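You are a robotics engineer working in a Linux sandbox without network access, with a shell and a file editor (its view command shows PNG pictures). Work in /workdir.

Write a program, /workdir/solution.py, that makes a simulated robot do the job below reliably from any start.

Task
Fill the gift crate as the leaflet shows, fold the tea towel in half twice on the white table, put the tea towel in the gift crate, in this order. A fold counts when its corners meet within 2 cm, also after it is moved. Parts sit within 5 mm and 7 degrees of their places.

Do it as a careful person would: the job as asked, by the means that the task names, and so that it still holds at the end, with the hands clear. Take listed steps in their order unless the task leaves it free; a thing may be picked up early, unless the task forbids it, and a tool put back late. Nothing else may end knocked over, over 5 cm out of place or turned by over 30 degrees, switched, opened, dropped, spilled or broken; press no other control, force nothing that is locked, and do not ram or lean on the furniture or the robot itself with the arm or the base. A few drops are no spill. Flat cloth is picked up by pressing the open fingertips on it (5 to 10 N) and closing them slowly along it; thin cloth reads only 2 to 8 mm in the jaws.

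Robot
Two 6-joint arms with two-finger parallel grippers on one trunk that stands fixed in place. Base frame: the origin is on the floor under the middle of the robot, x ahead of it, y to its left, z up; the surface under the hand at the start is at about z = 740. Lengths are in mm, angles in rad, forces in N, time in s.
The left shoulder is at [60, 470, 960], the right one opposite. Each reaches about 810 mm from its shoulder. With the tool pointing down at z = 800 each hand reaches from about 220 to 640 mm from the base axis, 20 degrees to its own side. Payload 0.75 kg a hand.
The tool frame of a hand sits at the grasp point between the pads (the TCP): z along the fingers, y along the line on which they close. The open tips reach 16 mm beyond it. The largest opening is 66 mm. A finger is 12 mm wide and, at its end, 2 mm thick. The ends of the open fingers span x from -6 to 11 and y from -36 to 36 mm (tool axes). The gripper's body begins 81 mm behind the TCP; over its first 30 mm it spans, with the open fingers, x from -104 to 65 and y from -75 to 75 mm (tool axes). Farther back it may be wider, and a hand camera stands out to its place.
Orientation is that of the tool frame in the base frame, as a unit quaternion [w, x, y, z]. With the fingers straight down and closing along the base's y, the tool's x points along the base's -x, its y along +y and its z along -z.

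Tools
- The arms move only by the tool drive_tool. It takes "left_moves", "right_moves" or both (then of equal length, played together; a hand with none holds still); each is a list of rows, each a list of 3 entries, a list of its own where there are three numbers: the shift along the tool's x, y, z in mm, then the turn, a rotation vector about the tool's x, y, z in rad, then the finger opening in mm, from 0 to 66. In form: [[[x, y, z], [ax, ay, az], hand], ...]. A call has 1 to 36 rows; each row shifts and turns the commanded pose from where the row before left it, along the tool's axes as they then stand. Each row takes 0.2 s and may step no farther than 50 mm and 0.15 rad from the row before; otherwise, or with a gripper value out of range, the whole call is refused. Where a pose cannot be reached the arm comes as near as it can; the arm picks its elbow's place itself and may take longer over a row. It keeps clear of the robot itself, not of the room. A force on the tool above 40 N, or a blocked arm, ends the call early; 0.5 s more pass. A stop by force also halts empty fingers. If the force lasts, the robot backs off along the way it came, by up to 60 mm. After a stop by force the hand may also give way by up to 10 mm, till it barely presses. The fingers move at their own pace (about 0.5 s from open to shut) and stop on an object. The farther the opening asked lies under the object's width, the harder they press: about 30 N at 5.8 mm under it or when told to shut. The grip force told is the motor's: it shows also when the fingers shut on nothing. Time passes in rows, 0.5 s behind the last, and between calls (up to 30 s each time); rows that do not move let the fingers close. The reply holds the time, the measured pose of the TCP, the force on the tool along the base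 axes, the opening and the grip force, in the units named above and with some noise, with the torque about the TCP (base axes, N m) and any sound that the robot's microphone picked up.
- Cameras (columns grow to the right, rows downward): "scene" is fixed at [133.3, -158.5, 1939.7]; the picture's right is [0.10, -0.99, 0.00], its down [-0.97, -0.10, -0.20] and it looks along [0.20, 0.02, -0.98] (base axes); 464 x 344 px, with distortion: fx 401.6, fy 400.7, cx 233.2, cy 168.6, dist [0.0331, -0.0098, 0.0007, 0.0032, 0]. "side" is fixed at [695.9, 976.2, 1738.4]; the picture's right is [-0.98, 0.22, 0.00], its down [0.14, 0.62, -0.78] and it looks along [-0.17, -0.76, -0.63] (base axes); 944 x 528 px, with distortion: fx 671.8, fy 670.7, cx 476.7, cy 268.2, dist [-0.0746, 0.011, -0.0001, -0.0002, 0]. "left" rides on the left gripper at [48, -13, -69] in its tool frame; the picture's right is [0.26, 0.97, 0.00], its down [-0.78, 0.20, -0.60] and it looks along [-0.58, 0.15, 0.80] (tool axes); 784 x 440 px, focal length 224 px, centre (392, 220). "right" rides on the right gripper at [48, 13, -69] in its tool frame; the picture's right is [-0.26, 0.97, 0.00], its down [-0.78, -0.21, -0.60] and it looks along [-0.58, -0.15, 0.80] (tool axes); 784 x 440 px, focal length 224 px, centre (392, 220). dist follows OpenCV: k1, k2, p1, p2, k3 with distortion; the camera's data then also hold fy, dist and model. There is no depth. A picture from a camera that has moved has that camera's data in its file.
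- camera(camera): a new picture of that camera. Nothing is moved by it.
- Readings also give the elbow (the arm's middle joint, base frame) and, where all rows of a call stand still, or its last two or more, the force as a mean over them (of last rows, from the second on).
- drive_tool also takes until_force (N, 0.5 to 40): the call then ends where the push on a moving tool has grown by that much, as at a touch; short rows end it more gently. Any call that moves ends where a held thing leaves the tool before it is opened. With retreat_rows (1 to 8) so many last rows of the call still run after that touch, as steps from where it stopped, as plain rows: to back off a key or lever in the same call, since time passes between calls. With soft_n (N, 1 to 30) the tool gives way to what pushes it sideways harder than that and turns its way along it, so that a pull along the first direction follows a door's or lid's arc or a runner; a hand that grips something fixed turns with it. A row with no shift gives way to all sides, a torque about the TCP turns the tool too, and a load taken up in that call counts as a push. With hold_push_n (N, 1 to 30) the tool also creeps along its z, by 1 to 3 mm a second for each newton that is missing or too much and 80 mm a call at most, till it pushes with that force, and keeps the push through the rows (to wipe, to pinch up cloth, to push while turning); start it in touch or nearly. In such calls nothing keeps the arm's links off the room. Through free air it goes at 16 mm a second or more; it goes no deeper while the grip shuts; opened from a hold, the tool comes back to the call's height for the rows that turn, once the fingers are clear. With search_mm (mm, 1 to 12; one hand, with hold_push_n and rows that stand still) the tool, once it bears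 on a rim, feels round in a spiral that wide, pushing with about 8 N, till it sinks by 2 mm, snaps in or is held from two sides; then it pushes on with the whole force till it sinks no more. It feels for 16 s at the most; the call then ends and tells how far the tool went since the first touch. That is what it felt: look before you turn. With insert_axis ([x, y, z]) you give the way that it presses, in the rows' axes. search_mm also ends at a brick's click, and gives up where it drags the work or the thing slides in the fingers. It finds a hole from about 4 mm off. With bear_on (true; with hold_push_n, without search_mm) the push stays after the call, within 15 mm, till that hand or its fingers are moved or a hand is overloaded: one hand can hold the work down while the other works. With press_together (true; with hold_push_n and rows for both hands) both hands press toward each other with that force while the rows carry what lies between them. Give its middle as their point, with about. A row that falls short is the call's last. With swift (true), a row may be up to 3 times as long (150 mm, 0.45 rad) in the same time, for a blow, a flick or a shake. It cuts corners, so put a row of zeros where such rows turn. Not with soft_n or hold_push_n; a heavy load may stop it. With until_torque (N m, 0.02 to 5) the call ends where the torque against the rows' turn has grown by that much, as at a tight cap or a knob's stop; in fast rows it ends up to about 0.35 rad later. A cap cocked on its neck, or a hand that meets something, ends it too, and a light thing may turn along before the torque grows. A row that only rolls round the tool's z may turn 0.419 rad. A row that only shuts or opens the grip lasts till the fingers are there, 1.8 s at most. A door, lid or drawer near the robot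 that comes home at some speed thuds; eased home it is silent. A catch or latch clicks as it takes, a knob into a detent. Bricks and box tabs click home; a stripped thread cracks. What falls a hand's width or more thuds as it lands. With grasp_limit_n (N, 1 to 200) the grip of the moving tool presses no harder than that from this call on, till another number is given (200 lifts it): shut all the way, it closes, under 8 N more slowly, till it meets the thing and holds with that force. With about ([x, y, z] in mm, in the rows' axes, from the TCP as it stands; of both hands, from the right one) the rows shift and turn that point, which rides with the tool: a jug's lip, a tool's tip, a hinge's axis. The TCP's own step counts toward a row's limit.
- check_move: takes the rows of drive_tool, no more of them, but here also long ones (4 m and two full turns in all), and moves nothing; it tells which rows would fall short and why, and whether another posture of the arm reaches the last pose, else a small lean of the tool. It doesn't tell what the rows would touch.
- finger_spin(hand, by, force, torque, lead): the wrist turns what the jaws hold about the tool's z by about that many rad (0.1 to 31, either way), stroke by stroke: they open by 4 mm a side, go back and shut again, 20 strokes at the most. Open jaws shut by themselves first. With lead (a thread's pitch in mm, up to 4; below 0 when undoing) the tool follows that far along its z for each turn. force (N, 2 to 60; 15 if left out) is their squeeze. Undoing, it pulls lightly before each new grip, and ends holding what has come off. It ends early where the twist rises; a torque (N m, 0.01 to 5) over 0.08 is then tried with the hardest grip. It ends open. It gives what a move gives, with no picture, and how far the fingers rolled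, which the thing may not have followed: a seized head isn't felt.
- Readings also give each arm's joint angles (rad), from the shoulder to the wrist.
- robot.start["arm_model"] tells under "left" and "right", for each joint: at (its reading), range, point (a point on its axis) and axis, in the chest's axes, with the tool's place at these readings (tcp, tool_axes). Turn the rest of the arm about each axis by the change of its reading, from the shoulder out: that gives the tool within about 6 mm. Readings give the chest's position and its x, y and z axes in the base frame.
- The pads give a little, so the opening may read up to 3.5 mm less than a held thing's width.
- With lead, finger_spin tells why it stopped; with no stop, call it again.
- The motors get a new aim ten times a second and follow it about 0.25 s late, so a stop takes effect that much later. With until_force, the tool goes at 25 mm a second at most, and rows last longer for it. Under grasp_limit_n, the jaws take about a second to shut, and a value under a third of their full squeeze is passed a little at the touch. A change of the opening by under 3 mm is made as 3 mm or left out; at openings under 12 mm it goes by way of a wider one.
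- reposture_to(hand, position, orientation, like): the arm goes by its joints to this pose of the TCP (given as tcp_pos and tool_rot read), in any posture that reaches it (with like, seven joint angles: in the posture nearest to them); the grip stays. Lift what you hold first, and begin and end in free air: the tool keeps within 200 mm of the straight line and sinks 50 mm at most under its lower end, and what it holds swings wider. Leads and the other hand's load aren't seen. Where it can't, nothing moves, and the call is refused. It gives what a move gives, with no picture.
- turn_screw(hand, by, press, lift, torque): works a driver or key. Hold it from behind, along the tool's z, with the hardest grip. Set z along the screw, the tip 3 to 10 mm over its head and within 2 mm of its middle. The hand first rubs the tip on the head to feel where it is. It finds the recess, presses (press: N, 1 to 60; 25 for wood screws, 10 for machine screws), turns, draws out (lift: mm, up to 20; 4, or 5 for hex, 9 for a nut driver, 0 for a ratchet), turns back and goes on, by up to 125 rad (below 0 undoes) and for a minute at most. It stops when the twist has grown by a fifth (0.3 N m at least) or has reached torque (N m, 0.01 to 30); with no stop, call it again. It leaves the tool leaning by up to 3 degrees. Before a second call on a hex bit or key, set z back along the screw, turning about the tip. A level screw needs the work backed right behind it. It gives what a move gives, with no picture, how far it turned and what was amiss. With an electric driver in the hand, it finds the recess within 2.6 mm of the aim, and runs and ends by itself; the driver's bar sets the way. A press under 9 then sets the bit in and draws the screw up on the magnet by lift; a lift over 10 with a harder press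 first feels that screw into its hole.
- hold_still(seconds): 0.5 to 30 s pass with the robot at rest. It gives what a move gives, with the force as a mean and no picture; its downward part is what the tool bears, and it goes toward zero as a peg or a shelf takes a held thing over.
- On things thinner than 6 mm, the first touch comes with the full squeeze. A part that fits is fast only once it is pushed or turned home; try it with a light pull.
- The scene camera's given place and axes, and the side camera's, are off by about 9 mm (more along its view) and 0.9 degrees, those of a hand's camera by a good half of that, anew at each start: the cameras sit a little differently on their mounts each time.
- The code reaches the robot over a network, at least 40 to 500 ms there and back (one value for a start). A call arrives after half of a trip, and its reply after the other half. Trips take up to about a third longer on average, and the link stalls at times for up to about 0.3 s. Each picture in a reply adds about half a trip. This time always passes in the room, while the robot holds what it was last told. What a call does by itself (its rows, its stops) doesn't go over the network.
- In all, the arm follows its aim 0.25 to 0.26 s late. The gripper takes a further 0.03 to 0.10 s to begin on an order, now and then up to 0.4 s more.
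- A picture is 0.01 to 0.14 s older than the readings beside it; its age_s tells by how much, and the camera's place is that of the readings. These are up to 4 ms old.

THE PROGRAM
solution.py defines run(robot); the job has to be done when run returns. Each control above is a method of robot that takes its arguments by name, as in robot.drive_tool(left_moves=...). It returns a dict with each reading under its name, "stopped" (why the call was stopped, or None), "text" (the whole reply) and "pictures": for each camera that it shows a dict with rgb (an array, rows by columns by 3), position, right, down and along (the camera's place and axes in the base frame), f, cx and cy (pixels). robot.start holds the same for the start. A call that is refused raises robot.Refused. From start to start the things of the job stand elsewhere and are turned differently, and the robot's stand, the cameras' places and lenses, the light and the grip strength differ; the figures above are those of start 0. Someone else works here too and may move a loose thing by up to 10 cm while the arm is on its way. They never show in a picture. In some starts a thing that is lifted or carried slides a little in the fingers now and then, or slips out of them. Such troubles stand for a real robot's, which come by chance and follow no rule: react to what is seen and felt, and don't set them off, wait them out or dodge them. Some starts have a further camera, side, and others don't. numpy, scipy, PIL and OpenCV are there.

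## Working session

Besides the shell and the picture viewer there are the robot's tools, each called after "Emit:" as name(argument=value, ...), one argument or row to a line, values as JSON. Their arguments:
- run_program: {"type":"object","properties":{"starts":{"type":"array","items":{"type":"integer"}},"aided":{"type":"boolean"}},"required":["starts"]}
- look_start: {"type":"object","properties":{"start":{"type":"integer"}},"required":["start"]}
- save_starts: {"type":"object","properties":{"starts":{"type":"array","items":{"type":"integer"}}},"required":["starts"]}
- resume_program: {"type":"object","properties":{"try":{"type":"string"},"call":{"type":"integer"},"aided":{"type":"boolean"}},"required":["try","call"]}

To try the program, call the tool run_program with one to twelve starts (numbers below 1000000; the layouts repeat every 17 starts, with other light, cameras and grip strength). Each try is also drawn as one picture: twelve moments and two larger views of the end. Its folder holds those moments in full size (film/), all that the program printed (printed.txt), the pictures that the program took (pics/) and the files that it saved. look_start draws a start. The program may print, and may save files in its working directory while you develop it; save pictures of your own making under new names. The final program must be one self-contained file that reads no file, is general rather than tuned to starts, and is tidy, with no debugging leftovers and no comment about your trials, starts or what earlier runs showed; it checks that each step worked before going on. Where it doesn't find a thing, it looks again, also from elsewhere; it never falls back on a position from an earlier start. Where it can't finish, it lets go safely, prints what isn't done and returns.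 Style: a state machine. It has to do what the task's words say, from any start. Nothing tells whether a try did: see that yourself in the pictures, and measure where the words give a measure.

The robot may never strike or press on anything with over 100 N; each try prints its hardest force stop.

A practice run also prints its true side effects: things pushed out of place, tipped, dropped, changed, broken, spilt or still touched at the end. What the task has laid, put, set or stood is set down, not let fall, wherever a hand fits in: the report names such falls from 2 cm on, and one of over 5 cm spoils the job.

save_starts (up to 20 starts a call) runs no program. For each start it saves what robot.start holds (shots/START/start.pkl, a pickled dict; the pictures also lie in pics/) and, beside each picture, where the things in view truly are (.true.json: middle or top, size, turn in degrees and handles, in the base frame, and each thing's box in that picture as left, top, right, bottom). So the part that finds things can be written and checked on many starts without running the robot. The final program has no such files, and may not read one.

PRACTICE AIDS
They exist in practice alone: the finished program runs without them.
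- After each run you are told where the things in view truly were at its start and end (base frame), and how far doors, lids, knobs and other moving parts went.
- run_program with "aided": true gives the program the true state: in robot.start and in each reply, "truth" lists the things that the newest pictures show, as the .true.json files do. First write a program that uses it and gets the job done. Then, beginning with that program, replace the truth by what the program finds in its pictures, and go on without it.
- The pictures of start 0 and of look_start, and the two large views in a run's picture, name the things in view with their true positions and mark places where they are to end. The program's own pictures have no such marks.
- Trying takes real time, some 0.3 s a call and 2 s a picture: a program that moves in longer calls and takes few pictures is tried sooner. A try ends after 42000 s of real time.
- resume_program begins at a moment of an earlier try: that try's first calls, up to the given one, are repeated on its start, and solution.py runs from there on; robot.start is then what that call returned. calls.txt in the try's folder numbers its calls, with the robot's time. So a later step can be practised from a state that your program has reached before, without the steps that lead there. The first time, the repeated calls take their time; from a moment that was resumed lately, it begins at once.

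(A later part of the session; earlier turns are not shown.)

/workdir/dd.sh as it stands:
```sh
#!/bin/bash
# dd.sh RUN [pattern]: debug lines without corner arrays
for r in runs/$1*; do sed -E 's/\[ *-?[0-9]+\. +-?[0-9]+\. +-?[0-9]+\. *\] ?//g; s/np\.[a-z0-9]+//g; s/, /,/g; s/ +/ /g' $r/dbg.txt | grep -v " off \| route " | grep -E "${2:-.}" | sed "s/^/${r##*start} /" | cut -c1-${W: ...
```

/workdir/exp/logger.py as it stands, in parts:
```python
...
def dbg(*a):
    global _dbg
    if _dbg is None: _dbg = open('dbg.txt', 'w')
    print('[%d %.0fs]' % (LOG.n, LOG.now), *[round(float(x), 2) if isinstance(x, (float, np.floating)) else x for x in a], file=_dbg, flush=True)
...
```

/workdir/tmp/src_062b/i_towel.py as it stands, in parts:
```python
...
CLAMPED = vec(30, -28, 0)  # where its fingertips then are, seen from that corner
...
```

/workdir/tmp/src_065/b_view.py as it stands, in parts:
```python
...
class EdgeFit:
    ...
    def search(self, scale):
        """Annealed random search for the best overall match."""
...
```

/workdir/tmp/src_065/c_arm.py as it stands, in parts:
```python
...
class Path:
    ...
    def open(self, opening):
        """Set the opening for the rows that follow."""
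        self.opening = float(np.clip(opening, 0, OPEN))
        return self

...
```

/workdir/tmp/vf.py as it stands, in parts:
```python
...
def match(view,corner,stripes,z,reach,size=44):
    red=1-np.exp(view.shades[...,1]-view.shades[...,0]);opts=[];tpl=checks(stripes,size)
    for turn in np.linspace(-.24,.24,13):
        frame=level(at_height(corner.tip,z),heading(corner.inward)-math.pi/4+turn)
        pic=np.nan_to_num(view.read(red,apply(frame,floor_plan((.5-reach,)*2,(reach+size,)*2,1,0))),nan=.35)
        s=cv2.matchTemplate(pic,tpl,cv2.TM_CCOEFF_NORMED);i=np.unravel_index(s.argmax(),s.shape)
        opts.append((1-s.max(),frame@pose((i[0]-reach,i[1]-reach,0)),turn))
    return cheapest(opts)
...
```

```bash
cd /workdir; cat exp/dev.py | head -150; W=200 ./dd.sh 065_ 'IRON|LEFT OFF| SET |CLAMPED|FLAP' | head -150 | cut -c1-190
```

```text
NAMES = {'red jar': 'rhubarb sauce jar', 'purple jar': 'chia jam jar', 'yellow jar': 'maple syrup jar', 'green jar': 'chutney jar', 'divider': 'crate divider', 'spoon': 'jam spoon', 'dipper': 'syrup dipper'}
def g6(g): return np.r_[g[:3], g[3:] / DEG].round(1)
def gs(g): return '%s/%d/w%d' % (apply(g.tool, TIP).round(), round(math.acos(-g.tool[2, 2]) / DEG), g.width)
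def err(part, T):
    t = LOG.truth.get(NAMES.get(part.name))
    if not t: return '--'
    return np.r_[apply(T, part.model.high * UP / 2) - t['centre'], wrap(heading(T[:3, 0]) / DEG - t['yaw'], 180) * (part.turns is TWOFOLD), math.acos(min(1, T[2, 2])) / DEG, t['tilt']].round(1)
def seat_err(part):
    t, c = LOG.truth.get(NAMES.get(part.name)), LOG.truth.get('gift crate')
    if not t: return '--'
    C = level(at_height(c['centre'], 740), c['yaw'] * DEG)
    return np.r_[apply(inv(C @ part.home), t['centre']) - part.model.high * UP / 2, wrap(t['yaw'] - c['yaw'], 180), t['tilt']].round(1)
def rel_err(b, part, T):
    t, c = LOG.truth.get(NAMES.get(part.name)), LOG.truth.get('gift crate')
    if not t: return '--'
    return (apply(inv(b.crate) @ T, part.model.high * UP / 2) - apply(inv(level(at_height(c['centre'], 740), c['yaw'] * DEG)), t['centre'])).round(1)
def own(): return np.array(LOG.truth['tea towel']['own_corners'])
def gaps(): C = own(); return [int(norm(C[i] - C[j])) for i, j in ((0, 3), (1, 2), (0, 1), (2, 3), (0, 2), (1, 3))]
def checkpoint(job):
    "save what is needed to resume"
    b = job.bench
    dbg('==', job.state.name)
    d = dict(state=job.state.name, err=[o.error for o in (b.scene, b.left, b.right)], seat=[a.seat for a in b.arms],
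             arm=[(a.command, a.opening, a.aim, a.trim, a.play) for a in b.arms], crate=b.crate if CRATE in b.marks else None,
             fix=[b.fixtures[m] for m in (HOLDER, LEAFLET, BLOCK) if m in b.fixtures], heap=b.heap[0][0].parts[0] if b.heap else None, edges=b.edges,
             parts=[dict(p.__dict__, model=None, grips=None, turns=None, arm=p.arm and p.arm.side, grip=p.grip and p.grips.index(p.grip)) for p in b.parts],
             part=job.packer.part and job.packer.part.name,
             folder={k: [tuple(c) for c in v] if k == 'corners' and v else v for k, v in job.folder.__dict__.items() if k not in ('bench', 'left', 'right', 'yaws', 'pinches') and not callable(v)}, pinches={a.side: tuple(y) for a, y in job.folder.pinches.items()}, yaws={a.side: y for a, y in job.folder.yaws.items()})
    with contextlib.suppress(Exception): _pk.dumps(d); _cps[LOG.n] = d; _pk.dump(_cps, open('cp.pkl', 'wb'))
_cps = {}
def restore(robot, run, n):
    d = _pk.load(open('/workdir/runs/%s/cp.pkl' % run, 'rb'))[n]
    now = robot.start
    first = _pk.load(open('/workdir/shots/0/start.pkl', 'rb'))
    robot.start = first; job = Job(robot); b = job.bench; robot.start = dict(now, pictures=now.get('pictures') or {})
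    b.survey = Survey()
    for o, e, s in zip((b.scene, b.left, b.right), d['err'], (SCENE_SPREAD, ARM_SPREAD, ARM_SPREAD)):
        o.error = e; b.survey.register(o, s); b.survey.add([o], lambda x, e=e, s=s: (x - e) / s * 30)
    for a, s, c in zip(b.arms, d['seat'], d['arm']):
        a.read(now if 'left_tcp_pos' in now else robot.hold_still(seconds=0.5)); a.seat = s; a.command, a.opening, a.aim, a.trim, a.play = c
    b.marks[CRATE] = m = b.survey.landmark(d['crate']); b.survey.add([m], lambda e: e / vec(.5, .5, .003))
    b.fixtures = dict(zip((HOLDER, LEAFLET, BLOCK), d["fix"])); b.heap = [] if d["heap"] is None else [(Solid(d["heap"]), pose())]; b.edges = d['edges']
    for p, q in zip(b.parts, d['parts']):
        p.__dict__.update({k: v for k, v in q.items() if k in ('pose', 'last', 'in_hand', 'packed', 'home', 'checked')})
        p.arm = q['arm'] and getattr(b, q['arm']); p.grip = None if q['grip'] is None else p.grips[min(q['grip'], len(p.grips) - 1)]
        if p.name == d['part']: job.packer.part = p
    job.folder.__dict__.update(d['folder']); job.folder.yaws = {getattr(b, k): v for k, v in d['yaws'].items()}
    job.folder.corners = [Corner(*c) for c in d['folder'].get('corners') or []]
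    job.folder.pinches = {getattr(b, k): Pinch(*v) for k, v in d.get('pinches', {}).items()}
    for (k, (T, w)), p in zip(sorted(d.get('grips', {}).items()), FLAT_PINCHES):
        job.folder.pinches[getattr(b, k)] = p._replace(point=vec(1, 1, 0) * (6 + w / 2) - p.away * w / 2, opening=w)
    job.state = State[d['state']]
    return job
def guarded(f):
    try: f()
    except Exception as e:
        import traceback; dbg(traceback.format_exc()); print(repr(e)[:200])
def auto_restore(robot):
    import glob
    now = robot.start
    for fn in sorted(glob.glob('/workdir/runs/0[2-9]*/cp.pkl')):
        try: cps = _pk.load(open(fn, 'rb'))
        except Exception: continue
        f = open(fn.replace('cp.pkl', 'log.pkl'), 'rb'); last = hit = None
        while True:
            try: n, name, kw, r, t = _pk.load(f)
            except Exception: break
            last = r if 'left_tcp_pos' in r else last
            if n in cps and abs(last['time_s'] - now.get('time_s', last['time_s'])) < 4:
                if 'left_tcp_pos' not in now: now = robot.start = robot.hold_still(seconds=0.5)
                if all(norm(np.subtract(last[k], now[k])) < 1.2 for k in ('left_tcp_pos', 'right_tcp_pos')):
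                    hit = n
        if hit is not None: dbg('restored', fn, hit); job = restore(robot, fn.split('/')[-2], hit); job.bench.look(); return job
FILM = 0
def film(f, paths):
    "play a pinch in pieces, with pictures"
    if FILM and len(paths[0].rows) > 9:
        for k in (-5, -2):
            heads = []
            for p in paths: h = copy.copy(p); h.rows, p.rows = p.rows[:k], p.rows[k:]; heads.append(h)
            f.play(*heads); [f.bench.look(p.arm) for p in paths]; dbg('   film', *[(p.arm.width, tips(p.arm).round(1), round(p.arm.force[2])) for p in paths], *own())
def side_view():
    with contextlib.suppress(Exception): LOG.camera(camera='side')
def more(*a): pass
CYCLES = [0, 3]
AGAIN = 50
def late(minutes=85):
    import time
    return time.time() - getattr(LOG, 't0', 0) > minutes * 60
_check_stowed = Folder.check_stowed
def check_stowed(self):
    state = _check_stowed(self)
    dbg('ACCEPTED', stack(), [seat_err(p) for p in self.bench.parts])
    if late(AGAIN): return state
    self.stowed, self.restarts = False, 0
    raise Trouble('again')
Folder.check_stowed = check_stowed
def layers(T):
    C = own()
    if len(C) < 4 or not ORDER[0]: return []
    return [tuple(int(x) for x in c.round()) for c in apply(inv(T), C[list(ORDER[0])] + (3, -2, 0))]
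def troubled(job, trouble, fallback):
    import traceback
    dbg('TROUBLE', job.state.name, trouble if isinstance(trouble, Trouble) else traceback.format_exc(), [(x.name, x.lineno) for x in traceback.extract_tb(trouble.__traceback__)][1:4])
    [job.bench.look(a) for a in (*job.bench.arms, None)]
    if str(trouble) == 'again': job.mishaps.clear()
    if fallback is State.RESCUE_TOWEL and late(): job.mishaps[fallback, job.packer.part] += 99
_lift_towel = Folder.lift_towel
UNSTOWED = [False]
def lift_towel(self):
    CYCLES[0] += 1; dbg('CYCLE', CYCLES[0]); ORDER[0] = None
    return _lift_towel(self)
Folder.lift_towel = lift_towel
ORDER = [None]
def stack():
    "F1: top minus bottom corner at (left, right); later: L2, L3, L4 minus L1, and the largest gap"
    C = own()
    if len(C) < 4: return ''
    D = np.linalg.norm(C[:, None] - C[None], axis=-1)
    if ORDER[0] is None: return gaps()
    l1, l2, l3, l4 = ORDER[0]; r = lambda v: tuple(int(round(x)) for x in v)
    if D[l1, l4] > 100: return 'left %s right %s' % (r(C[l2] - C[l1]), r(C[l3] - C[l4]))
    return 'L2 %s L3 %s L4 %s max %d' % (r(C[l2] - C[l1]), r(C[l3] - C[l1]), r(C[l4] - C[l1]), D.max())
def note(self, frame, *words, cams=None):
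    b = self.bench
    [b.look(a) for a in cams or b.arms]
    C = apply(inv(frame), own() + (3, -2, 0))
    dbg(*words, [a.width for a in b.arms], *[tuple(int(x) for x in c.round()) for c in (C[list(ORDER[0])] if ORDER[0] and len(C) == 4 else C)], stack())
_first_fold = Folder.first_fold
def first_fold(self):
    C = own()
    if len(C) == 4:
        o = np.argsort(C[:, 2]); low, high = sorted(o[:2], key=lambda i: -C[i, 1]), sorted(o[2:], key=lambda i: -C[i, 1])
        ORDER[0] = low[0], high[0], high[1], low[1]; dbg('F1 order', *ORDER[0])
    return _first_fold(self)
Folder.first_fold = first_fold
433 [570 998s] CLAMPED [2.3,44.1] (294,7,1) (289,10,7) (13,9,33) (10,5,26) left (-5,3,6) right (3,4,7)
433 [572 1000s] FLAP 0.21
433 [600 1042s] SET [-0.37 1.97 0. ] [2.3,4.2] (2,-2,1) (-2,1,9) (-15,-3,39) (-3,-12,38) L2 (-5,3,8) L3 (-17,-3,38) L4 (-4,-10,37) max 41
433 [605 1059s] LEFT OFF [14.3,0.0] (1,0,1) (-2,4,3) (-4,15,4) (4,8,9) L2 (-4,4,2) L3 (-8,14,3) L4 (1,8,8) max 16
433 [613 1082s] IRON (0,0,1) (-3,5,3) (-5,15,4) (1,9,7) L2 (-4,4,2) L3 (-7,14,3) L4 (0,9,6) max 15
435 [1152 1239s] CLAMPED [2.1,44.2] (289,3,1) (292,1,2) (3,12,29) (4,9,24) left (3,-3,1) right (-1,3,5)
435 [1154 1240s] FLAP 0.26
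435 [1182 1269s] SET [0.45 1.23 0. ] [2.1,5.2] (5,2,1) (8,-1,2) (1,-3,45) (3,-13,48) L2 (3,-3,1) L3 (-4,-5,44) L4 (-2,-15,47) max 49
435 [1187 1282s] LEFT OFF [14.0,0.0] (10,5,1) (12,3,2) (14,20,5) (16,13,11) L2 (2,-1,1) L3 (3,16,4) L4 (5,9,10) max 17
435 [1195 1301s] IRON (9,6,1) (11,4,2) (12,21,4) (13,15,9) L2 (2,-2,1) L3 (3,15,3) L4 (4,9,8) max 17
435 [1512 1777s] CLAMPED [2.1,43.7] (286,7,1) (286,0,14) (-3,-4,29) (-1,6,24) left (0,-7,13) right (-2,-10,5)
435 [1514 1779s] FLAP 0.35
435 [1706 2078s] CLAMPED [2.1,43.7] (288,0,4) (290,1,5) (10,0,35) (6,6,25) left (2,1,1) right (4,-5,10)
435 [1708 2080s] FLAP 0.15
435 [1732 2107s] SET [-1.85 -2.74 0. ] [2.1,4.2] (2,-1,4) (4,0,5) (-7,-9,31) (2,-16,42) L2 (2,1,1) L3 (-8,-9,27) L4 (1,-15,38) max 40
435 [1737 2120s] LEFT OFF [14.0,0.0] (2,1,3) (5,2,5) (-3,3,7) (5,-1,20) L2 (3,1,2) L3 (-5,1,4) L4 (3,-2,17) max 17
435 [1745 2138s] IRON (3,5,3) (6,6,4) (-2,7,6) (6,5,10) L2 (3,1,1) L3 (-5,1,3) L4 (3,0,7) max 9
437 [483 697s] CLAMPED [2.2,44.3] (294,-4,1) (298,-5,2) (8,-1,31) (10,3,27) left (4,-1,1) right (-2,-4,4)
437 [485 699s] FLAP 0.14
437 [513 733s] SET [0.65 0.82 0. ] [2.1,4.5] (0,-4,1) (5,-6,2) (-6,0,32) (0,-3,39) L2 (5,-2,1) L3 (-6,4,31) L4 (0,1,38) max 38
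437 [518 748s] LEFT OFF [14.0,0.0] (2,-1,1) (6,-2,2) (-3,15,2) (0,13,9) L2 (4,-1,1) L3 (-6,16,1) L4 (-3,14,8) max 19
437 [525 766s] IRON (-1,1,1) (3,0,2) (-6,18,1) (-4,16,5) L2 (4,-1,1) L3 (-6,16,0) L4 (-4,14,4) max 19
437 [815 1275s] CLAMPED [2.2,44.3] (296,-4,1) (293,-2,2) (6,2,33) (5,0,23) left (-3,2,1) right (1,2,10)
437 [817 1277s] FLAP 0.24
437 [845 1310s] SET [2.3 2.33 0. ] [2.2,3.2] (6,-4,1) (4,-3,2) (-4,3,38) (-2,-12,44) L2 (-2,1,1) L3 (-10,7,37) L4 (-8,-8,43) max 44
437 [850 1325s] LEFT OFF [14.2,0.0] (10,-3,1) (9,-2,3) (-1,19,1) (2,14,11) L2 (-1,1,2) L3 (-11,22,0) L4 (-8,17,10) max 24
437 [858 1345s] IRON (10,-3,1) (9,-3,2) (-1,18,1) (0,15,11) L2 (-1,0,1) L3 (-11,21,0) L4 (-10,18,10) max 23
437 [1114 1792s] CLAMPED [2.3,43.9] (293,-9,1) (297,-16,12) (12,0,31) (8,-3,23) left (4,-6,11) right (4,3,8)
437 [1116 1794s] FLAP 0.19
437 [1144 1827s] SET [2.43 0.19 0. ] [2.3,4.2] (6,-6,1) (8,-13,12) (-10,4,35) (-1,-10,39) L2 (3,-6,11) L3 (-16,9,34) L4 (-6,-4,38) max 38
437 [1149 1842s] LEFT OFF [14.4,0.0] (8,-4,1) (10,-10,10) (-5,14,1) (2,6,10) L2 (3,-5,9) L3 (-14,17,0) L4 (-7,10,9) max 29
437 [1157 1861s] IRON (3,-1,1) (5,-6,10) (-10,16,1) (-4,8,10) L2 (3,-5,9) L3 (-14,16,0) L4 (-7,9,9) max 28
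438 [434 593s] CLAMPED [2.3,44.3] (284,6,1) (287,6,2) (1,-1,29) (4,7,21) left (3,0,1) right (-3,-8,8)
438 [436 595s] FLAP 0.14
438 [465 628s] SET [0.45 0.36 0. ] [2.3,4.2] (2,-1,1) (4,0,2) (-3,-10,36) (-12,-18,48) L2 (2,1,1) L3 (-5,-9,35) L4 (-13,-18,47) max 51
438 [470 642s] LEFT OFF [14.2,0.0] (1,1,1) (3,2,3) (2,6,4) (6,4,15) L2 (2,1,2) L3 (0,5,3) L4 (4,4,14) max 15
438 [478 663s] IRON (8,-2,1) (10,-1,3) (7,3,4) (11,3,14) L2 (2,1,2) L3 (-1,5,3) L4 (3,5,13) max 14
438 [718 1058s] CLAMPED [2.3,44.1] (292,1,4) (292,-5,10) (3,6,23) (5,6,18) left (0,-6,6) right (-2,0,5)
438 [720 1060s] FLAP 0.23
438 [749 1094s] SET [ 9.12 -0.34 0. ] [2.3,4.9] (12,-2,4) (13,-8,10) (-4,-15,38) (-9,-26,45) L2 (1,-6,6) L3 (-15,-15,34) L4 (-18,-27,41) max 52
438 [754 1108s] LEFT OFF [14.2,0.0] (12,1,6) (11,-4,10) (-2,2,16) (-4,-1,23) L2 (0,-5,4) L3 (-14,-1,10) L4 (-15,-4,17) max 23
438 [762 1128s] IRON (12,0,5) (11,-3,10) (0,2,13) (-1,2,18) L2 (-1,-4,5) L3 (-13,0,8) L4 (-14,0,13) max 19
438 [968 1476s] CLAMPED [2.3,44.1] (287,0,4) (288,5,5) (6,5,24) (9,7,22) left (1,5,1) right (-3,-2,2)
438 [970 1478s] FLAP 0.15
438 [997 1518s] SET [0.15 1.3 0. ] [2.3,3.4] (4,-2,4) (5,4,5) (-2,-17,33) (-3,-22,45) L2 (0,6,1) L3 (-4,-16,29) L4 (-4,-21,41) max 48
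438 [1002 1532s] LEFT OFF [14.2,0.0] (4,0,3) (5,5,5) (2,-3,13) (3,-8,22) L2 (0,5,2) L3 (-2,-4,10) L4 (0,-8,19) max 21
438 [1010 1552s] IRON (3,0,2) (4,6,4) (1,-4,9) (2,-7,18) L2 (0,6,2) L3 (-1,-4,7) L4 (0,-7,16) max 19
439 [409 546s] CLAMPED [2.2,44.0] (286,8,1) (291,4,4) (-1,-4,30) (-5,-4,22) left (5,-4,3) right (4,0,8)
439 [411 548s] FLAP 0.1
439 [439 579s] SET [-1.23 1.85 0. ] [2.0,4.0] (1,1,1) (6,-3,4) (-6,-5,29) (5,-13,34) L2 (6,-3,3) L3 (-6,-6,28) L4 (6,-13,33) max 35
439 [444 593s] LEFT OFF [14.0,0.0] (0,5,1) (5,2,4) (-5,4,5) (4,-1,11) L2 (5,-2,3) L3 (-5,-1,4) L4 (4,-5,10) max 11
439 [452 612s] IRON (2,4,1) (6,1,4) (-3,3,4) (4,0,9) L2 (5,-2,3) L3 (-4,-1,3) L4 (3,-3,8) max 9
439 [698 1016s] CLAMPED [2.0,44.0] (288,8,1) (289,7,2) (0,7,20) (5,9,14) left (1,-1,1) right (-5,-2,6)
439 [700 1018s] FLAP 0.14
439 [728 1048s] SET [-1.46 0.95 0. ] [2.2,4.0] (3,2,1) (3,2,3) (0,-12,31) (-4,-24,45) L2 (0,0,2) L3 (-2,-14,30) L4 (-5,-26,44) max 51
439 [733 1062s] LEFT OFF [14.2,0.0] (3,3,1) (3,3,3) (2,0,9) (2,-5,22) L2 (0,0,2) L3 (0,-3,8) L4 (0,-8,21) max 22
439 [740 1081s] IRON (2,4,1) (3,3,2) (4,0,9) (3,-3,19) L2 (1,-1,1) L3 (2,-4,8) L4 (1,-7,18) max 19
439 [1197 1776s] CLAMPED [1.8,43.8] (287,8,4) (290,8,7) (84,-39,32) (5,-13,26) left (3,0,3) right (80,-24,6)
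440 [488 670s] CLAMPED [2.5,44.6] (289,2,1) (287,0,3) (3,-2,26) (4,2,20) left (-2,-2,2) right (-2,-4,6)
440 [490 671s] FLAP 0.22
440 [513 698s] SET [1.7 2.74 0. ] [2.5,4.3] (5,3,1) (1,1,3) (1,-10,29) (4,-14,35) L2 (-4,-2,2) L3 (-4,-13,28) L4 (-1,-17,34) max 38
440 [518 712s] LEFT OFF [14.3,0.0] (4,5,1) (0,3,3) (4,0,3) (8,-1,10) L2 (-4,-2,2) L3 (0,-5,2) L4 (4,-6,9) max 11
440 [526 731s] IRON (1,3,1) (-3,2,3) (1,-1,3) (5,-3,10) L2 (-4,-1,2) L3 (0,-4,2) L4 (4,-6,9) max 11
440 [874 1296s] CLAMPED [2.2,44.3] (288,-2,1) (290,-5,10) (1,3,21) (4,7,19) left (2,-3,9) right (-3,-4,2)
440 [876 1298s] FLAP 0.15
440 [904 1332s] SET [-0.53 1.44 0. ] [2.2,4.3] (3,2,1) (3,-1,10) (1,-9,30) (-7,-25,46) L2 (0,-3,9) L3 (-2,-11,29) L4 (-9,-27,45) max 53
440 [909 1346s] LEFT OFF [14.3,0.0] (3,3,1) (2,1,5) (10,-3,5) (11,-2,16) L2 (0,-2,4) L3 (8,-6,4) L4 (9,-5,15) max 18
440 [917 1365s] IRON (2,3,1) (2,1,4) (10,-4,4) (11,-3,16) L2 (0,-2,3) L3 (8,-6,3) L4 (9,-5,15) max 18
440 [1100 1663s] CLAMPED [2.2,44.0] (291,-4,1) (292,-7,10) (4,6,24) (6,5,18) left (1,-3,9) right (-2,1,6)
440 [1102 1664s] FLAP 0.14
440 [1130 1694s] SET [-0.41 -0.49 0. ] [2.2,5.0] (4,1,2) (4,-2,11) (1,-11,33) (-6,-29,44) L2 (0,-3,9) L3 (-2,-12,31) L4 (-8,-30,42) max 52
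440 [1135 1707s] LEFT OFF [14.3,0.0] (3,2,1) (4,0,9) (8,-4,9) (8,-10,21) L2 (1,-2,8) L3 (5,-5,8) L4 (6,-11,20) max 23
440 [1143 1726s] IRON (1,5,1) (2,3,6) (7,0,9) (6,-5,17) L2 (1,-1,5) L3 (6,-4,8) L4 (6,-9,16) max 19
441 [610 944s] CLAMPED [2.2,43.7] (292,1,2) (291,-4,5) (6,0,25) (5,1,24) left (-1,-5,3) right (1,-1,1)
441 [612 946s] FLAP 0.17
441 [635 979s] SET [-0.93 2.24 0. ] [2.2,4.4] (-5,3,1) (-7,-2,5) (-13,-8,34) (-4,-14,36) L2 (-1,-5,4) L3 (-7,-11,33) L4 (2,-16,35) max 38
441 [640 995s] LEFT OFF [14.2,0.0] (-7,5,2) (-9,1,3) (-10,4,6) (-3,-1,13) L2 (-1,-4,1) L3 (-3,-1,4) L4 (5,-5,11) max 13
441 [648 1016s] IRON (-10,6,1) (-11,1,3) (-12,5,6) (-4,2,11) L2 (0,-5,2) L3 (-2,-1,5) L4 (6,-4,10) max 12
441 [1114 1850s] CLAMPED [2.4,43.6] (292,5,1) (296,-1,6) (7,6,35) (6,6,31) left (4,-6,5) right (1,0,4)
441 [1145 1905s] CLAMPED [2.2,44.3] (290,2,1) (293,-4,6) (4,3,33) (3,7,27) left (3,-6,5) right (1,-4,6)
441 [1147 1907s] FLAP 0.18
441 [1175 1944s] SET [7.9 3.48 0. ] [2.2,4.4] (3,1,1) (7,-3,6) (-11,8,35) (-4,0,40) L2 (3,-5,5) L3 (-14,7,34) L4 (-7,-1,39) max 39
441 [1180 1960s] LEFT OFF [14.2,0.0] (4,3,1) (7,-2,6) (-8,18,4) (-4,16,11) L2 (3,-5,5) L3 (-11,16,3) L4 (-7,14,10) max 25
441 [1188 1981s] IRON (-8,1,1) (-4,-3,6) (-20,16,4) (-20,17,11) L2 (3,-4,5) L3 (-11,16,3) L4 (-11,17,10) max 25
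442 [402 581s] CLAMPED [2.4,43.8] (299,-3,1) (302,-9,1) (13,4,34) (12,7,31) left (3,-6,0) right (1,-3,3)
442 [431 627s] CLAMPED [7.6,44.1] (285,8,1) (286,2,2) (0,5,18) (21,2,24) left (1,-6,1) right (-20,5,-6)
442 [654 1006s] CLAMPED [2.4,43.9] (298,-3,3) (299,-5,5) (17,7,41) (13,5,32) left (1,-2,2) right (5,2,9)
442 [656 1008s] FLAP 0.29
442 [681 1040s] SET [16.16 -6.76 0. ] [2.4,4.0] (16,-6,3) (16,-9,6) (-16,9,38) (-5,0,40) L2 (0,-3,3) L3 (-31,18,35) L4 (-21,8,37) max 50
442 [686 1054s] LEFT OFF [14.4,0.0] (18,-5,2) (18,-8,7) (-7,24,1) (-4,18,9) L2 (0,-3,5) L3 (-23,31,-1) L4 (-20,25,7) max 41
442 [694 1074s] IRON (-1,3,2) (0,0,7) (-28,30,1) (-26,25,9) L2 (1,-3,5) L3 (-23,31,-1) L4 (-21,25,7) max 42
444 [705 1129s] CLAMPED [2.2,44.2] (284,8,3) (284,6,6) (-5,-1,26) (-7,2,19) left (0,-2,3) right (2,-3,7)
444 [707 1131s] FLAP 0.11
444 [730 1162s] SET [ 0.12 -2.36 0. ] [2.2,4.2] (4,-2,3) (5,-5,7) (-4,-8,34) (5,-27,42) L2 (1,-3,4) L3 (-7,-7,31) L4 (3,-25,39) max 46
444 [735 1177s] LEFT OFF [14.3,0.0] (3,2,3) (5,-2,5) (-3,6,8) (8,-2,16) L2 (2,-3,2) L3 (-6,4,5) L4 (5,-3,13) max 15
444 [743 1197s] IRON (1,6,3) (3,3,4) (-4,10,6) (5,4,13) L2 (2,-3,1) L3 (-6,3,3) L4 (4,-2,10) max 13
445 [503 691s] CLAMPED [2.3,44.5] (291,1,5) (287,-3,16) (8,9,32) (5,8,28) left (-4,-4,11) right (3,1,4)
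445 [505 693s] FLAP 0.2
445 [528 723s] SET [-0.2 -0.38 0. ] [2.3,4.3] (2,1,4) (-3,-3,17) (-3,1,34) (4,0,33) L2 (-4,-4,13) L3 (-5,0,30) L4 (2,-1,29) max 30
445 [533 738s] LEFT OFF [14.0,0.0] (5,5,2) (7,1,8) (2,17,4) (8,15,9) L2 (2,-4,6) L3 (-3,12,2) L4 (3,10,7) max 17
445 [541 757s] IRON (2,7,2) (5,3,7) (0,20,3) (5,18,7) L2 (3,-4,5) L3 (-2,13,1) L4 (3,11,5) max 18
445 [750 1121s] CLAMPED [2.3,44.5] (287,4,4) (286,2,10) (5,7,32) (4,9,24) left (-1,-2,6) right (1,-2,8)
445 [752 1123s] FLAP 0.19
445 [777 1156s] SET [ 2.46 -0.48 0. ] [2.0,3.5] (4,0,4) (2,-2,11) (-3,3,29) (2,-5,40) L2 (-2,-2,7) L3 (-7,3,25) L4 (-2,-5,36) max 36
445 [782 1171s] LEFT OFF [14.0,0.0] (6,3,3) (6,2,10) (-2,18,5) (4,14,11) L2 (0,-1,7) L3 (-7,15,2) L4 (-1,11,8) max 18
445 [790 1191s] IRON (3,6,4) (4,4,8) (-4,19,3) (-1,18,8) L2 (1,-2,4) L3 (-7,14,-1) L4 (-4,13,4) max 18
445 [1088 1687s] CLAMPED [2.3,43.7] (284,-5,9) (286,-8,10) (0,6,22) (1,4,18) left (2,-3,1) right (-1,2,4)
445 [1090 1689s] FLAP 0.18
445 [1117 1726s] SET [ 1.2 -1.29 0. ] [2.0,4.7] (2,3,10) (3,0,12) (-2,-6,31) (3,-13,33) L2 (1,-3,2) L3 (-4,-9,21) L4 (2,-16,23) max 28
445 [1122 1740s] LEFT OFF [14.0,0.0] (2,5,9) (2,2,10) (3,1,11) (9,-4,14) L2 (1,-3,1) L3 (2,-4,2) L4 (8,-8,5) max 12
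445 [1130 1760s] IRON (-3,11,5) (-2,9,7) (3,4,7) (4,3,11) L2 (1,-2,2) L3 (7,-6,2) L4 (8,-7,6) max 12
447 [507 707s] CLAMPED [2.2,44.0] (297,-7,1) (297,-11,5) (11,7,29) (7,7,27) left (0,-4,4) right (4,1,2)
447 [538 754s] CLAMPED [2.2,44.2] (290,2,1) (291,-3,5) (3,0,25) (0,4,22) left (1,-5,4) right (3,-4,3)
447 [540 755s] FLAP 0.16
447 [563 781s] SET [-1.62 2.82 0. ] [2.2,4.7] (-2,2,1) (0,-3,6) (-10,-7,35) (2,-15,39) L2 (2,-5,5) L3 (-8,-9,34) L4 (4,-17,38) max 41
447 [568 795s] LEFT OFF [14.2,0.0] (-2,2,1) (0,-2,3) (-7,2,15) (1,1,21) L2 (2,-4,2) L3 (-5,0,14) L4 (3,-1,20) max 20
447 [576 813s] IRON (-2,1,1) (0,-4,3) (-6,4,11) (1,2,16) L2 (2,-5,2) L3 (-5,2,10) L4 (3,1,15) max 15
447 [1026 1491s] CLAMPED [2.5,43.7] (285,5,1) (282,7,9) (9,8,35) (-1,8,15) left (-3,2,8) right (10,0,20)
447 [1028 1492s] FLAP 0.27
447 [1051 1518s] SET [3.37 0.94 0. ] [2.5,4.2] (3,-1,1) (-1,1,9) (-17,0,42) (-3,-19,46) L2 (-4,2,8) L3 (-20,0,41) L4 (-5,-18,45) max 48
447 [1056 1532s] LEFT OFF [13.6,0.0] (2,-1,1) (0,2,7) (-17,16,6) (-2,-2,25) L2 (-2,3,6) L3 (-19,16,5) L4 (-3,-1,24) max 30
447 [1064 1551s] IRON (-3,0,1) (-5,3,6) (-22,17,6) (-6,1,20) L2 (-2,3,5) L3 (-19,16,5) L4 (-3,1,19) max 26
449 [720 1092s] CLAMPED [2.2,43.5] (295,-4,1) (294,-8,6) (12,6,28) (7,6,23) left (-1,-4,5) right (5,0,5)
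449 [722 1094s] FLAP 0.12
449 [745 1127s] SET [-1.33 1.15 0. ] [2.1,4.5] (5,2,1) (4,-2,6) (-3,-14,37) (3,-28,43) L2 (-1,-4,5) L3 (-7,-16,36) L4 (0,-30,42) max 51
449 [750 1141s] LEFT OFF [14.1,0.0] (4,4,2) (4,1,6) (-1,-2,14) (11,-7,16) L2 (1,-3,4) L3 (-4,-6,12) L4 (8,-10,14) max 18
449 [758 1161s] IRON (1,6,2) (3,3,4) (-2,1,9) (8,-3,8) L2 (2,-3,2) L3 (-3,-5,7) L4 (8,-8,6) max 12
449 [1093 1691s] CLAMPED [2.2,44.0] (293,3,8) (291,1,12) (5,8,25) (6,4,21) left (-2,-2,4) right (-1,4,4)
449 [1095 1693s] FLAP 0.14
449 [1123 1724s] SET [ 5.02 -2.42 0. ] [2.1,3.1] (8,-3,8) (7,-4,11) (3,-17,40) (4,-28,41) L2 (-1,-1,3) L3 (-4,-15,32) L4 (-1,-26,33) max 42
449 [1128 1739s] LEFT OFF [14.1,0.0] (9,0,5) (8,-1,8) (13,0,12) (16,-7,16) L2 (-1,-1,3) L3 (4,0,7) L4 (8,-6,11) max 14
449 [1136 1758s] IRON (1,7,4) (0,6,7) (6,6,11) (9,0,13) L2 (-1,-1,3) L3 (5,0,7) L4 (8,-6,9) max 13
```

```bash
cd /workdir; cat tmp/se2.py; python tmp/se2.py 065_ | cut -c1-200; cat tmp/cl.py | head -60
```

```text
"true seat errors at the first slide, after each slide, and at the end"
import sys,glob,re,pickle,numpy as np,math
exec(open('exp/v2.py').read()); exec(open('exp/dev.py').read())
parts=leaflet_parts()
class L: truth={}
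LOG=L
for d in sorted(sum([glob.glob('runs/%s*'%a) for a in sys.argv[1:]],[])):
    txt=open(d+'/dbg.txt').read()
    marks={}
    for m in re.finditer(r'\[(\d+) \d+s\] (slide \[(.*?)\]|CYCLE \d|turned spoon|END|== RETURN_CRATE|== MAKE_ROOM)',txt):
        if m[3] or not m[2].startswith('=='): marks.setdefault(int(m[1]),'slide%4d'%norm(vec(*map(float,m[3].split()))) if m[3] else m[2][:9].ljust(9))
    f=open(d+'/log.pkl','rb');L.truth={};last=None;print(d[5:])
    while True:
        try: n,name,kw,r,t=pickle.load(f)
        except Exception: break
        for t in r.get('truth') or []: L.truth[t['name']+('_top' if 'top' in t else '')]=t
        if n in marks:
            E=[seat_err(p) for p in parts]
            s=' '.join(('%s:%.1f'%(p.name[0],norm(e[:3]-(0,0,-.5)))+('/y%d'%wrap(e[3],180) if p.name=='spoon' else '')+('/t%d'%e[4] if e[4]>3 else '')) for p,e in zip(parts,E))
            if s!=last: print('   %4d %s %s'%(n,marks[n],s))
            last=s
065_start433
     76 slide  66 d:1.6 r:212.1 p:203.9 y:131.1 g:371.4 s:619.9/y2 d:568.1
     85 slide   1 d:1.2 r:279.5 p:232.9 y:141.5 g:438.2 s:687.6/y2 d:636.0
    317 CYCLE 1   d:1.2 r:2.3 p:1.8 y:2.3 g:2.1 s:0.9/y0 d:2.2
065_start435
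   1007 CYCLE 1   d:1.2 r:189.4/t90 p:3.1 y:1.9 g:0.4 s:1.5/y-1 d:1.9
   1237 CYCLE 2   d:1.2 r:180.5/t90 p:3.1 y:1.9 g:0.4 s:1.5/y-1 d:1.9
065_start437
     87 slide 115 d:0.8 r:349.6 p:305.0 y:325.7 g:341.4 s:709.4/y-17 d:661.0
     96 slide   1 d:0.8 r:376.3 p:408.2 y:288.0 g:348.2 s:822.1/y-17 d:772.6
    334 CYCLE 1   d:0.8 r:1.1 p:1.6 y:1.5 g:2.4 s:2.8/y0/t4 d:1.6
    900 CYCLE 3   d:1.3 r:0.5 p:0.2 y:0.8 g:3.1 s:2.9/y0/t4 d:2.3
065_start438
    302 CYCLE 1   d:0.8 r:1.6 p:0.7 y:2.5 g:3.4 s:1.7/y-1 d:2.0
065_start439
    277 CYCLE 1   d:0.9 r:0.8 p:0.5 y:3.0 g:2.2 s:1.8/y-1 d:1.1
    751 CYCLE 3   d:0.9 r:0.8 p:0.5 y:3.8 g:1.4 s:1.8/y-1 d:0.4
065_start440
    101 slide 211 d:1.3 r:1.0 p:215.3 y:256.2 g:336.8 s:572.8/y-84 d:514.5
    112 slide   4 d:1.6 r:1.8 p:395.8 y:196.3 g:209.9 s:763.5/y-83 d:696.0
    319 CYCLE 1   d:1.3 r:2.5 p:0.9 y:4.2 g:2.4 s:0.9/y0 d:1.1
    579 CYCLE 2   d:1.3 r:2.5 p:0.9 y:4.2 g:2.4 s:0.9/y0 d:1.2
065_start441
     75 slide 107 d:0.9 r:211.8 p:176.8 y:190.5 g:411.8 s:488.3/y-16 d:427.0
     84 slide   4 d:0.5 r:179.4 p:289.7 y:138.4 g:523.6 s:598.6/y-16 d:538.9
    449 CYCLE 1   d:0.5 r:2.0 p:1.9 y:4.2 g:2.3 s:312.8/y59/t123 d:2.8
    690 CYCLE 2   d:0.5 r:2.0 p:1.9 y:4.2 g:2.3 s:241.2/y56/t90 d:2.8
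065_start442
    275 CYCLE 1   d:1.1 r:0.9 p:0.4 y:2.4 g:1.6 s:0.8/y-1 d:1.1
065_start444
    285 CYCLE 1   d:1.5 r:0.3 p:1.6 y:0.3 g:0.9 s:1.3/y0 d:0.2
    779 END       d:1.5 r:0.3 p:1.6 y:0.3 g:0.9 s:1.3/y0 d:1.1
065_start445
    372 CYCLE 1   d:1.1 r:2.4 p:3.8 y:2.4 g:3.5 s:3.1/y1/t4 d:1.8
065_start447
     94 slide 187 d:0.8 r:177.0 p:289.6 y:256.1 g:414.1 s:552.2/y58 d:527.0
    105 slide   3 d:1.1 r:313.4 p:347.6 y:247.0 g:575.4 s:742.7/y58 d:718.3
    317 CYCLE 1   d:1.2 r:2.3 p:2.0 y:2.5 g:2.0 s:1.9/y0 d:1.3
065_start449
    135 slide 208 d:1.2 r:2.1 p:1.0 y:338.9 g:220.1 s:548.2/y-70 d:484.4
    146 slide   3 d:2.2 r:1.9 p:0.5 y:190.7 g:81.4 s:738.2/y-70 d:666.6
    319 CYCLE 1   d:2.2 r:1.9 p:1.0 y:0.7 g:1.0 s:1.8/y0 d:1.6
    811 CYCLE 2   d:2.2 r:1.9 p:1.0 y:0.7 g:2.0 s:1.8/y0 d:0.6
"rectified right-camera views of the clamp"
exec(open('exp/v2.py').read())
import re
out=[];data=[]
for d in sorted(glob.glob('runs/06[34]_*')):
    d=d[5:]
    L=open(f'runs/{d}/dbg.txt').read().split('\n')
    cps=pickle.load(open(f'runs/{d}/cp.pkl','rb'))
    ns=[(int(re.match(r'\[(\d+)',l)[1]),l) for l in L if re.search(r'\] CLAMPED',l)]
    ms=[int(re.match(r'\[(\d+)',l)[1]) for l in L if re.search(r'\]   clamp ',l)]
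    V=calviews(d,final=False,only=ms)
    for m in ms:
        n,l=[x for x in ns if x[0]<m][-1]
        cp=cps[max(k for k in cps if k<=n)]
        left,right=[Corner(*c) for c in cp['folder']['corners']]
        frame=level(left.tip,heading(left.inward+right.inward))
        v=V[m]
        tr=re.findall(r'\((-?\d+), (-?\d+), (-?\d+)\)',l)[:4]
        im=rect(v,frame[:3,3]+8*UP,frame[:3,0],frame[:3,1],(-30,170),(-150,30),1.6,g=1000)
        cv2.putText(im,'%s:%d %s'%(d[-3:],m,' '.join(','.join(t) for t in tr[2:])),(2,22),0,.45,(0,0,255),1)
        out.append(im[...,::-1]);data.append((d,m,v,frame,cp['folder']['stripes'],tr))
while len(out)%6: out.append(out[0]*0)
cv2.imwrite('tmp/a.png',np.vstack([np.hstack(out[i:i+6]) for i in range(0,len(out),6)]))
pickle.dump(data,open('tmp/cl.pkl','wb'))
print(len(data))
```

```bash
cd /workdir; cat > tmp/cy.py <<'E'
"final offset of the upper pair against what the clamp measure saw"
import re,glob,sys,numpy as np
R=[]
for d in sorted(sum([glob.glob('runs/%s*'%a) for a in sys.argv[1:]],[])):
    cur={}
    for l in open(d+'/dbg.txt'):
        T=lambda s:[tuple(map(int,t)) for t in re.findall(r'\((-?\d+), (-?\d+), (-?\d+)\)',s)]
        if '] CLAMPED' in l: cur={'cl':T(l)[:4],'w':float(re.search(r'\[([\d.]+), ',l)[1]),'n':int(re.match(r'\[(\d+)',l)[1])}
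        elif ']   clamp ' in l:
            a=l.split('clamp')[1]; cur['m']=list(map(float,a.split('true')[0].split())); cur['t']=[tuple(map(float,t)) for t in re.findall(r'\((?:np.float64\()?(-?[\d.]+)\)?, (?:np.float64\()?(-?[\d.]+)\)?, (?:np.float64\()?(-?[\d.]+)\)?\)',a)]
        elif '] SET ' in l: cur['set']=T(l)[:4]
        elif '] IRON' in l and 'm' in cur:
            cur['fin']=T(l)[4:7]; cur['run']=d[5:8]+':'+d[-3:]; R.append(cur); cur={}
import pickle; pickle.dump(R,open('tmp/cy.pkl','wb'))
for c in sorted(R,key=lambda c:c['fin'][1][1]+c['fin'][2][1]):
    print(c['run'],c['n'],'w',c['w'],'meas',np.round(c['m'][1:]).tolist(),'true',[tuple(int(x) for x in t) for t in c['t']],'L1 at set',c['set'][0],'fin',c['fin'][1:])
E
python tmp/cy.py 063_ 064_ 065_
```

```text
063:411 765 w 1.7 meas [29.0, -32.0] true [(24, -32, 10), (-69, 30, -36)] L1 at set (3, 2, 6) fin [(-79, -166, -1), (-3, -2, 4)]
063:410 447 w 1.6 meas [22.0, -16.0] true [(6, -45, 3), (-92, 17, -22)] L1 at set (4, -2, 1) fin [(-104, -109, 2), (-9, 21, 2)]
063:414 795 w 1.7 meas [38.0, -27.0] true [(29, -21, 18), (20, -8, -3)] L1 at set (3, 7, 4) fin [(-54, -72, 9), (16, -14, -4)]
064:428 828 w 2.0 meas [26.0, -31.0] true [(22, -34, 5), (-27, 29, -12)] L1 at set (0, -2, 1) fin [(-49, -67, 4), (6, -2, 5)]
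063:403 724 w 1.7 meas [27.0, -33.0] true [(20, -32, 9), (1, -33, -21)] L1 at set (4, -1, 1) fin [(-84, -40, 7), (-1, -7, 10)]
063:405 982 w 2.3 meas [24.0, -33.0] true [(18, -30, 7), (22, 4, 5)] L1 at set (6, -2, 1) fin [(4, -34, 10), (1, -3, 11)]
063:406 574 w 2.2 meas [29.0, -30.0] true [(14, -16, 2), (23, -29, 8)] L1 at set (6, -1, 1) fin [(-19, -15, 7), (-7, -3, 9)]
064:431 475 w 2.3 meas [31.0, -26.0] true [(26, -20, 3), (18, -23, -13)] L1 at set (7, 4, 1) fin [(1, -5, 3), (9, -12, 5)]
064:430 940 w 2.4 meas [32.0, -27.0] true [(30, -18, 14), (31, -26, 1)] L1 at set (-2, 0, 3) fin [(0, -4, 5), (6, -12, 15)]
064:417 711 w 2.2 meas [28.0, -34.0] true [(28, -34, 4), (27, -31, 13)] L1 at set (0, 2, 5) fin [(3, -6, 6), (9, -9, 15)]
065:440 1100 w 2.2 meas [29.0, -33.0] true [(22, -33, 8), (20, -27, 12)] L1 at set (4, 1, 2) fin [(6, -4, 8), (6, -9, 16)]
065:445 1088 w 2.3 meas [29.0, -29.0] true [(27, -29, 10), (26, -26, 13)] L1 at set (2, 3, 10) fin [(7, -6, 2), (8, -7, 6)]
065:449 720 w 2.2 meas [30.0, -34.0] true [(16, -33, 4), (21, -31, 9)] L1 at set (5, 2, 1) fin [(-3, -5, 7), (8, -8, 6)]
064:429 735 w 2.1 meas [29.0, -34.0] true [(28, -31, 2), (25, -34, 9)] L1 at set (0, -1, 4) fin [(3, -7, 2), (8, -5, 7)]
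065:438 968 w 2.3 meas [32.0, -34.0] true [(25, -32, 9), (22, -32, 12)] L1 at set (4, -2, 4) fin [(-1, -4, 7), (0, -7, 16)]
065:439 698 w 2.0 meas [33.0, -33.0] true [(25, -30, 11), (19, -29, 16)] L1 at set (3, 2, 1) fin [(2, -4, 8), (1, -7, 18)]
065:440 874 w 2.2 meas [31.0, -31.0] true [(25, -28, 9), (23, -31, 12)] L1 at set (3, 2, 1) fin [(8, -6, 3), (9, -5, 15)]
064:419 1067 w 2.2 meas [30.0, -29.0] true [(18, -29, 3), (27, -18, 7)] L1 at set (3, -5, 3) fin [(5, -8, 9), (1, -2, 8)]
064:421 1062 w 2.5 meas [33.0, -23.0] true [(18, -12, 21), (31, -16, 11)] L1 at set (2, 0, 1) fin [(4, -2, 5), (7, -8, 17)]
065:440 488 w 2.5 meas [27.0, -26.0] true [(22, -26, 2), (21, -26, 9)] L1 at set (5, 3, 1) fin [(0, -4, 2), (4, -6, 9)]
064:430 536 w 2.4 meas [37.0, -33.0] true [(38, -22, 8), (35, -29, 7)] L1 at set (-5, -1, 1) fin [(4, -3, 6), (7, -6, 14)]
063:402 479 w 2.4 meas [29.0, -30.0] true [(20, -28, 14), (23, -27, 7)] L1 at set (2, 0, 1) fin [(3, -3, 6), (10, -5, 12)]
063:404 461 w 2.4 meas [28.0, -29.0] true [(21, -29, 12), (23, -28, 6)] L1 at set (-2, 2, 2) fin [(2, -4, 8), (5, -4, 11)]
065:449 1093 w 2.2 meas [31.0, -36.0] true [(20, -35, 10), (20, -30, 10)] L1 at set (8, -3, 8) fin [(5, 0, 7), (8, -6, 9)]
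063:405 579 w 2.1 meas [28.0, -30.0] true [(22, -30, 9), (25, -31, 3)] L1 at set (5, -3, 1) fin [(8, -2, 2), (12, -3, 5)]
065:441 610 w 2.2 meas [24.0, -29.0] true [(23, -28, 4), (24, -28, 7)] L1 at set (-5, 3, 1) fin [(-2, -1, 5), (6, -4, 10)]
063:402 868 w 2.2 meas [34.0, -26.0] true [(11, -19, 22), (28, -20, 13)] L1 at set (4, -1, 2) fin [(3, -1, 9), (5, -3, 16)]
065:439 409 w 2.2 meas [34.0, -27.0] true [(30, -23, 5), (25, -27, -2)] L1 at set (1, 1, 1) fin [(-4, -1, 3), (3, -3, 8)]
064:421 534 w 2.2 meas [36.0, -25.0] true [(10, -14, 23), (34, -17, 16)] L1 at set (3, -5, 1) fin [(4, 3, 2), (6, -5, 18)]
064:431 947 w 2.2 meas [28.0, -27.0] true [(21, -18, 8), (20, -25, -12)] L1 at set (9, 0, 4) fin [(0, 3, 2), (2, -5, 8)]
063:414 522 w 2.3 meas [32.0, -28.0] true [(25, -19, 10), (24, -22, 10)] L1 at set (6, -3, 2) fin [(5, 5, 7), (15, -6, 10)]
065:438 718 w 2.3 meas [29.0, -32.0] true [(22, -30, 8), (20, -27, 12)] L1 at set (12, -2, 4) fin [(-13, 0, 8), (-14, 0, 13)]
064:419 633 w 2.2 meas [35.0, -34.0] true [(18, -22, 23), (31, -28, 15)] L1 at set (2, -8, 1) fin [(10, 1, 4), (8, 0, 13)]
064:426 818 w 2.2 meas [24.0, -31.0] true [(20, -31, -6), (15, -32, -4)] L1 at set (5, -1, 3) fin [(-4, 1, 5), (-6, 0, 6)]
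065:435 1706 w 2.1 meas [25.0, -31.0] true [(16, -35, -4), (20, -33, 9)] L1 at set (2, -1, 4) fin [(-5, 1, 3), (3, 0, 7)]
065:444 705 w 2.2 meas [36.0, -29.0] true [(29, -28, 2), (32, -26, 9)] L1 at set (4, -2, 3) fin [(-6, 3, 3), (4, -2, 10)]
064:423 656 w 2.2 meas [31.0, -28.0] true [(12, -23, 20), (20, -32, 5)] L1 at set (7, 0, 2) fin [(-6, 5, 1), (-5, -3, 14)]
064:417 1121 w 2.4 meas [35.0, -24.0] true [(34, -23, 16), (28, -22, 7)] L1 at set (-3, 3, 8) fin [(-6, 2, 4), (4, 1, 8)]
064:432 424 w 2.2 meas [28.0, -28.0] true [(19, -27, 8), (19, -28, 3)] L1 at set (4, -3, 1) fin [(-1, 3, 7), (4, 0, 12)]
065:447 538 w 2.2 meas [28.0, -28.0] true [(22, -27, 4), (24, -28, 9)] L1 at set (-2, 2, 1) fin [(-5, 2, 10), (3, 1, 15)]
064:425 511 w 2.2 meas [29.0, -27.0] true [(25, -28, 13), (27, -28, 12)] L1 at set (0, 1, 2) fin [(-2, 2, 7), (-3, 2, 10)]
063:403 447 w 2.3 meas [26.0, -29.0] true [(20, -26, 7), (14, -33, 0)] L1 at set (5, -3, 1) fin [(-7, 5, 7), (3, 0, 17)]
063:401 454 w 2.2 meas [24.0, -27.0] true [(12, -32, 6), (24, -19, 11)] L1 at set (3, 3, 1) fin [(8, 3, 8), (2, 3, 10)]
063:411 481 w 2.1 meas [36.0, -22.0] true [(34, -9, 5), (20, -29, -12)] L1 at set (1, 2, 3) fin [(-7, 10, 3), (-1, -2, 9)]
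065:438 434 w 2.3 meas [30.0, -27.0] true [(21, -29, 12), (24, -28, 1)] L1 at set (2, -1, 1) fin [(-1, 5, 3), (3, 5, 13)]
064:430 1221 w 2.4 meas [25.0, -24.0] true [(24, -28, 5), (26, -27, 3)] L1 at set (-1, -5, 5) fin [(-2, 7, 7), (0, 4, 12)]
063:401 748 w 2.3 meas [29.0, -26.0] true [(17, -21, 17), (14, -37, 1)] L1 at set (8, -2, 1) fin [(-13, 14, 0), (-7, -2, 17)]
063:407 751 w 2.2 meas [30.0, -31.0] true [(26, -32, 15), (24, -36, -2)] L1 at set (3, -5, 9) fin [(-13, 8, -7), (-3, 6, 5)]
064:416 574 w 2.2 meas [37.0, -30.0] true [(23, -23, 18), (36, -27, 10)] L1 at set (-2, -12, 1) fin [(-3, 12, 4), (-4, 4, 11)]
065:447 1026 w 2.5 meas [35.0, -28.0] true [(18, -40, 3), (28, -27, 18)] L1 at set (3, -1, 1) fin [(-19, 16, 5), (-3, 1, 19)]
064:425 948 w 2.2 meas [25.0, -11.0] true [(19, -35, 3), (20, -35, 5)] L1 at set (0, 3, 6) fin [(-10, 10, 0), (-9, 9, 7)]
064:423 1188 w 2.2 meas [28.0, -29.0] true [(17, -31, 8), (12, -38, 2)] L1 at set (7, -6, 4) fin [(-14, 14, 0), (-9, 9, 13)]
065:433 570 w 2.3 meas [23.0, -29.0] true [(17, -33, 4), (14, -40, 0)] L1 at set (2, -2, 1) fin [(-7, 14, 3), (0, 9, 6)]
065:435 1152 w 2.1 meas [27.0, -27.0] true [(23, -35, 10), (24, -40, 8)] L1 at set (5, 2, 1) fin [(3, 15, 3), (4, 9, 8)]
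065:445 503 w 2.3 meas [21.0, -24.0] true [(21, -36, 7), (18, -39, 3)] L1 at set (2, 1, 4) fin [(-2, 13, 1), (3, 11, 5)]
064:416 864 w 2.2 meas [34.0, -32.0] true [(27, -24, 10), (31, -29, 0)] L1 at set (3, -15, 2) fin [(-17, 14, -1), (-24, 11, 13)]
065:437 1114 w 2.3 meas [24.0, -12.0] true [(14, -30, -1), (18, -24, 4)] L1 at set (6, -6, 1) fin [(-14, 16, 0), (-7, 9, 9)]
065:445 750 w 2.3 meas [25.0, -22.0] true [(25, -34, 10), (24, -37, 2)] L1 at set (4, 0, 4) fin [(-7, 14, -1), (-4, 13, 4)]
065:437 483 w 2.2 meas [26.0, -19.0] true [(17, -30, 4), (19, -29, -2)] L1 at set (0, -4, 1) fin [(-6, 16, 0), (-4, 14, 4)]
063:415 513 w 3.4 meas [34.0, -35.0] true [(14, -41, 3), (13, -39, 5)] L1 at set (7, -18, 1) fin [(-18, 18, 6), (-13, 15, 11)]
065:441 1145 w 2.2 meas [25.0, -17.0] true [(23, -35, -2), (23, -35, 7)] L1 at set (3, 1, 1) fin [(-11, 16, 3), (-11, 17, 10)]
065:437 815 w 2.2 meas [25.0, -22.0] true [(20, -27, 5), (18, -34, -1)] L1 at set (6, -4, 1) fin [(-11, 21, 0), (-10, 18, 10)]
065:442 654 w 2.4 meas [19.0, -16.0] true [(14, -36, 3), (9, -43, -4)] L1 at set (16, -6, 3) fin [(-23, 31, -1), (-21, 25, 7)]
```

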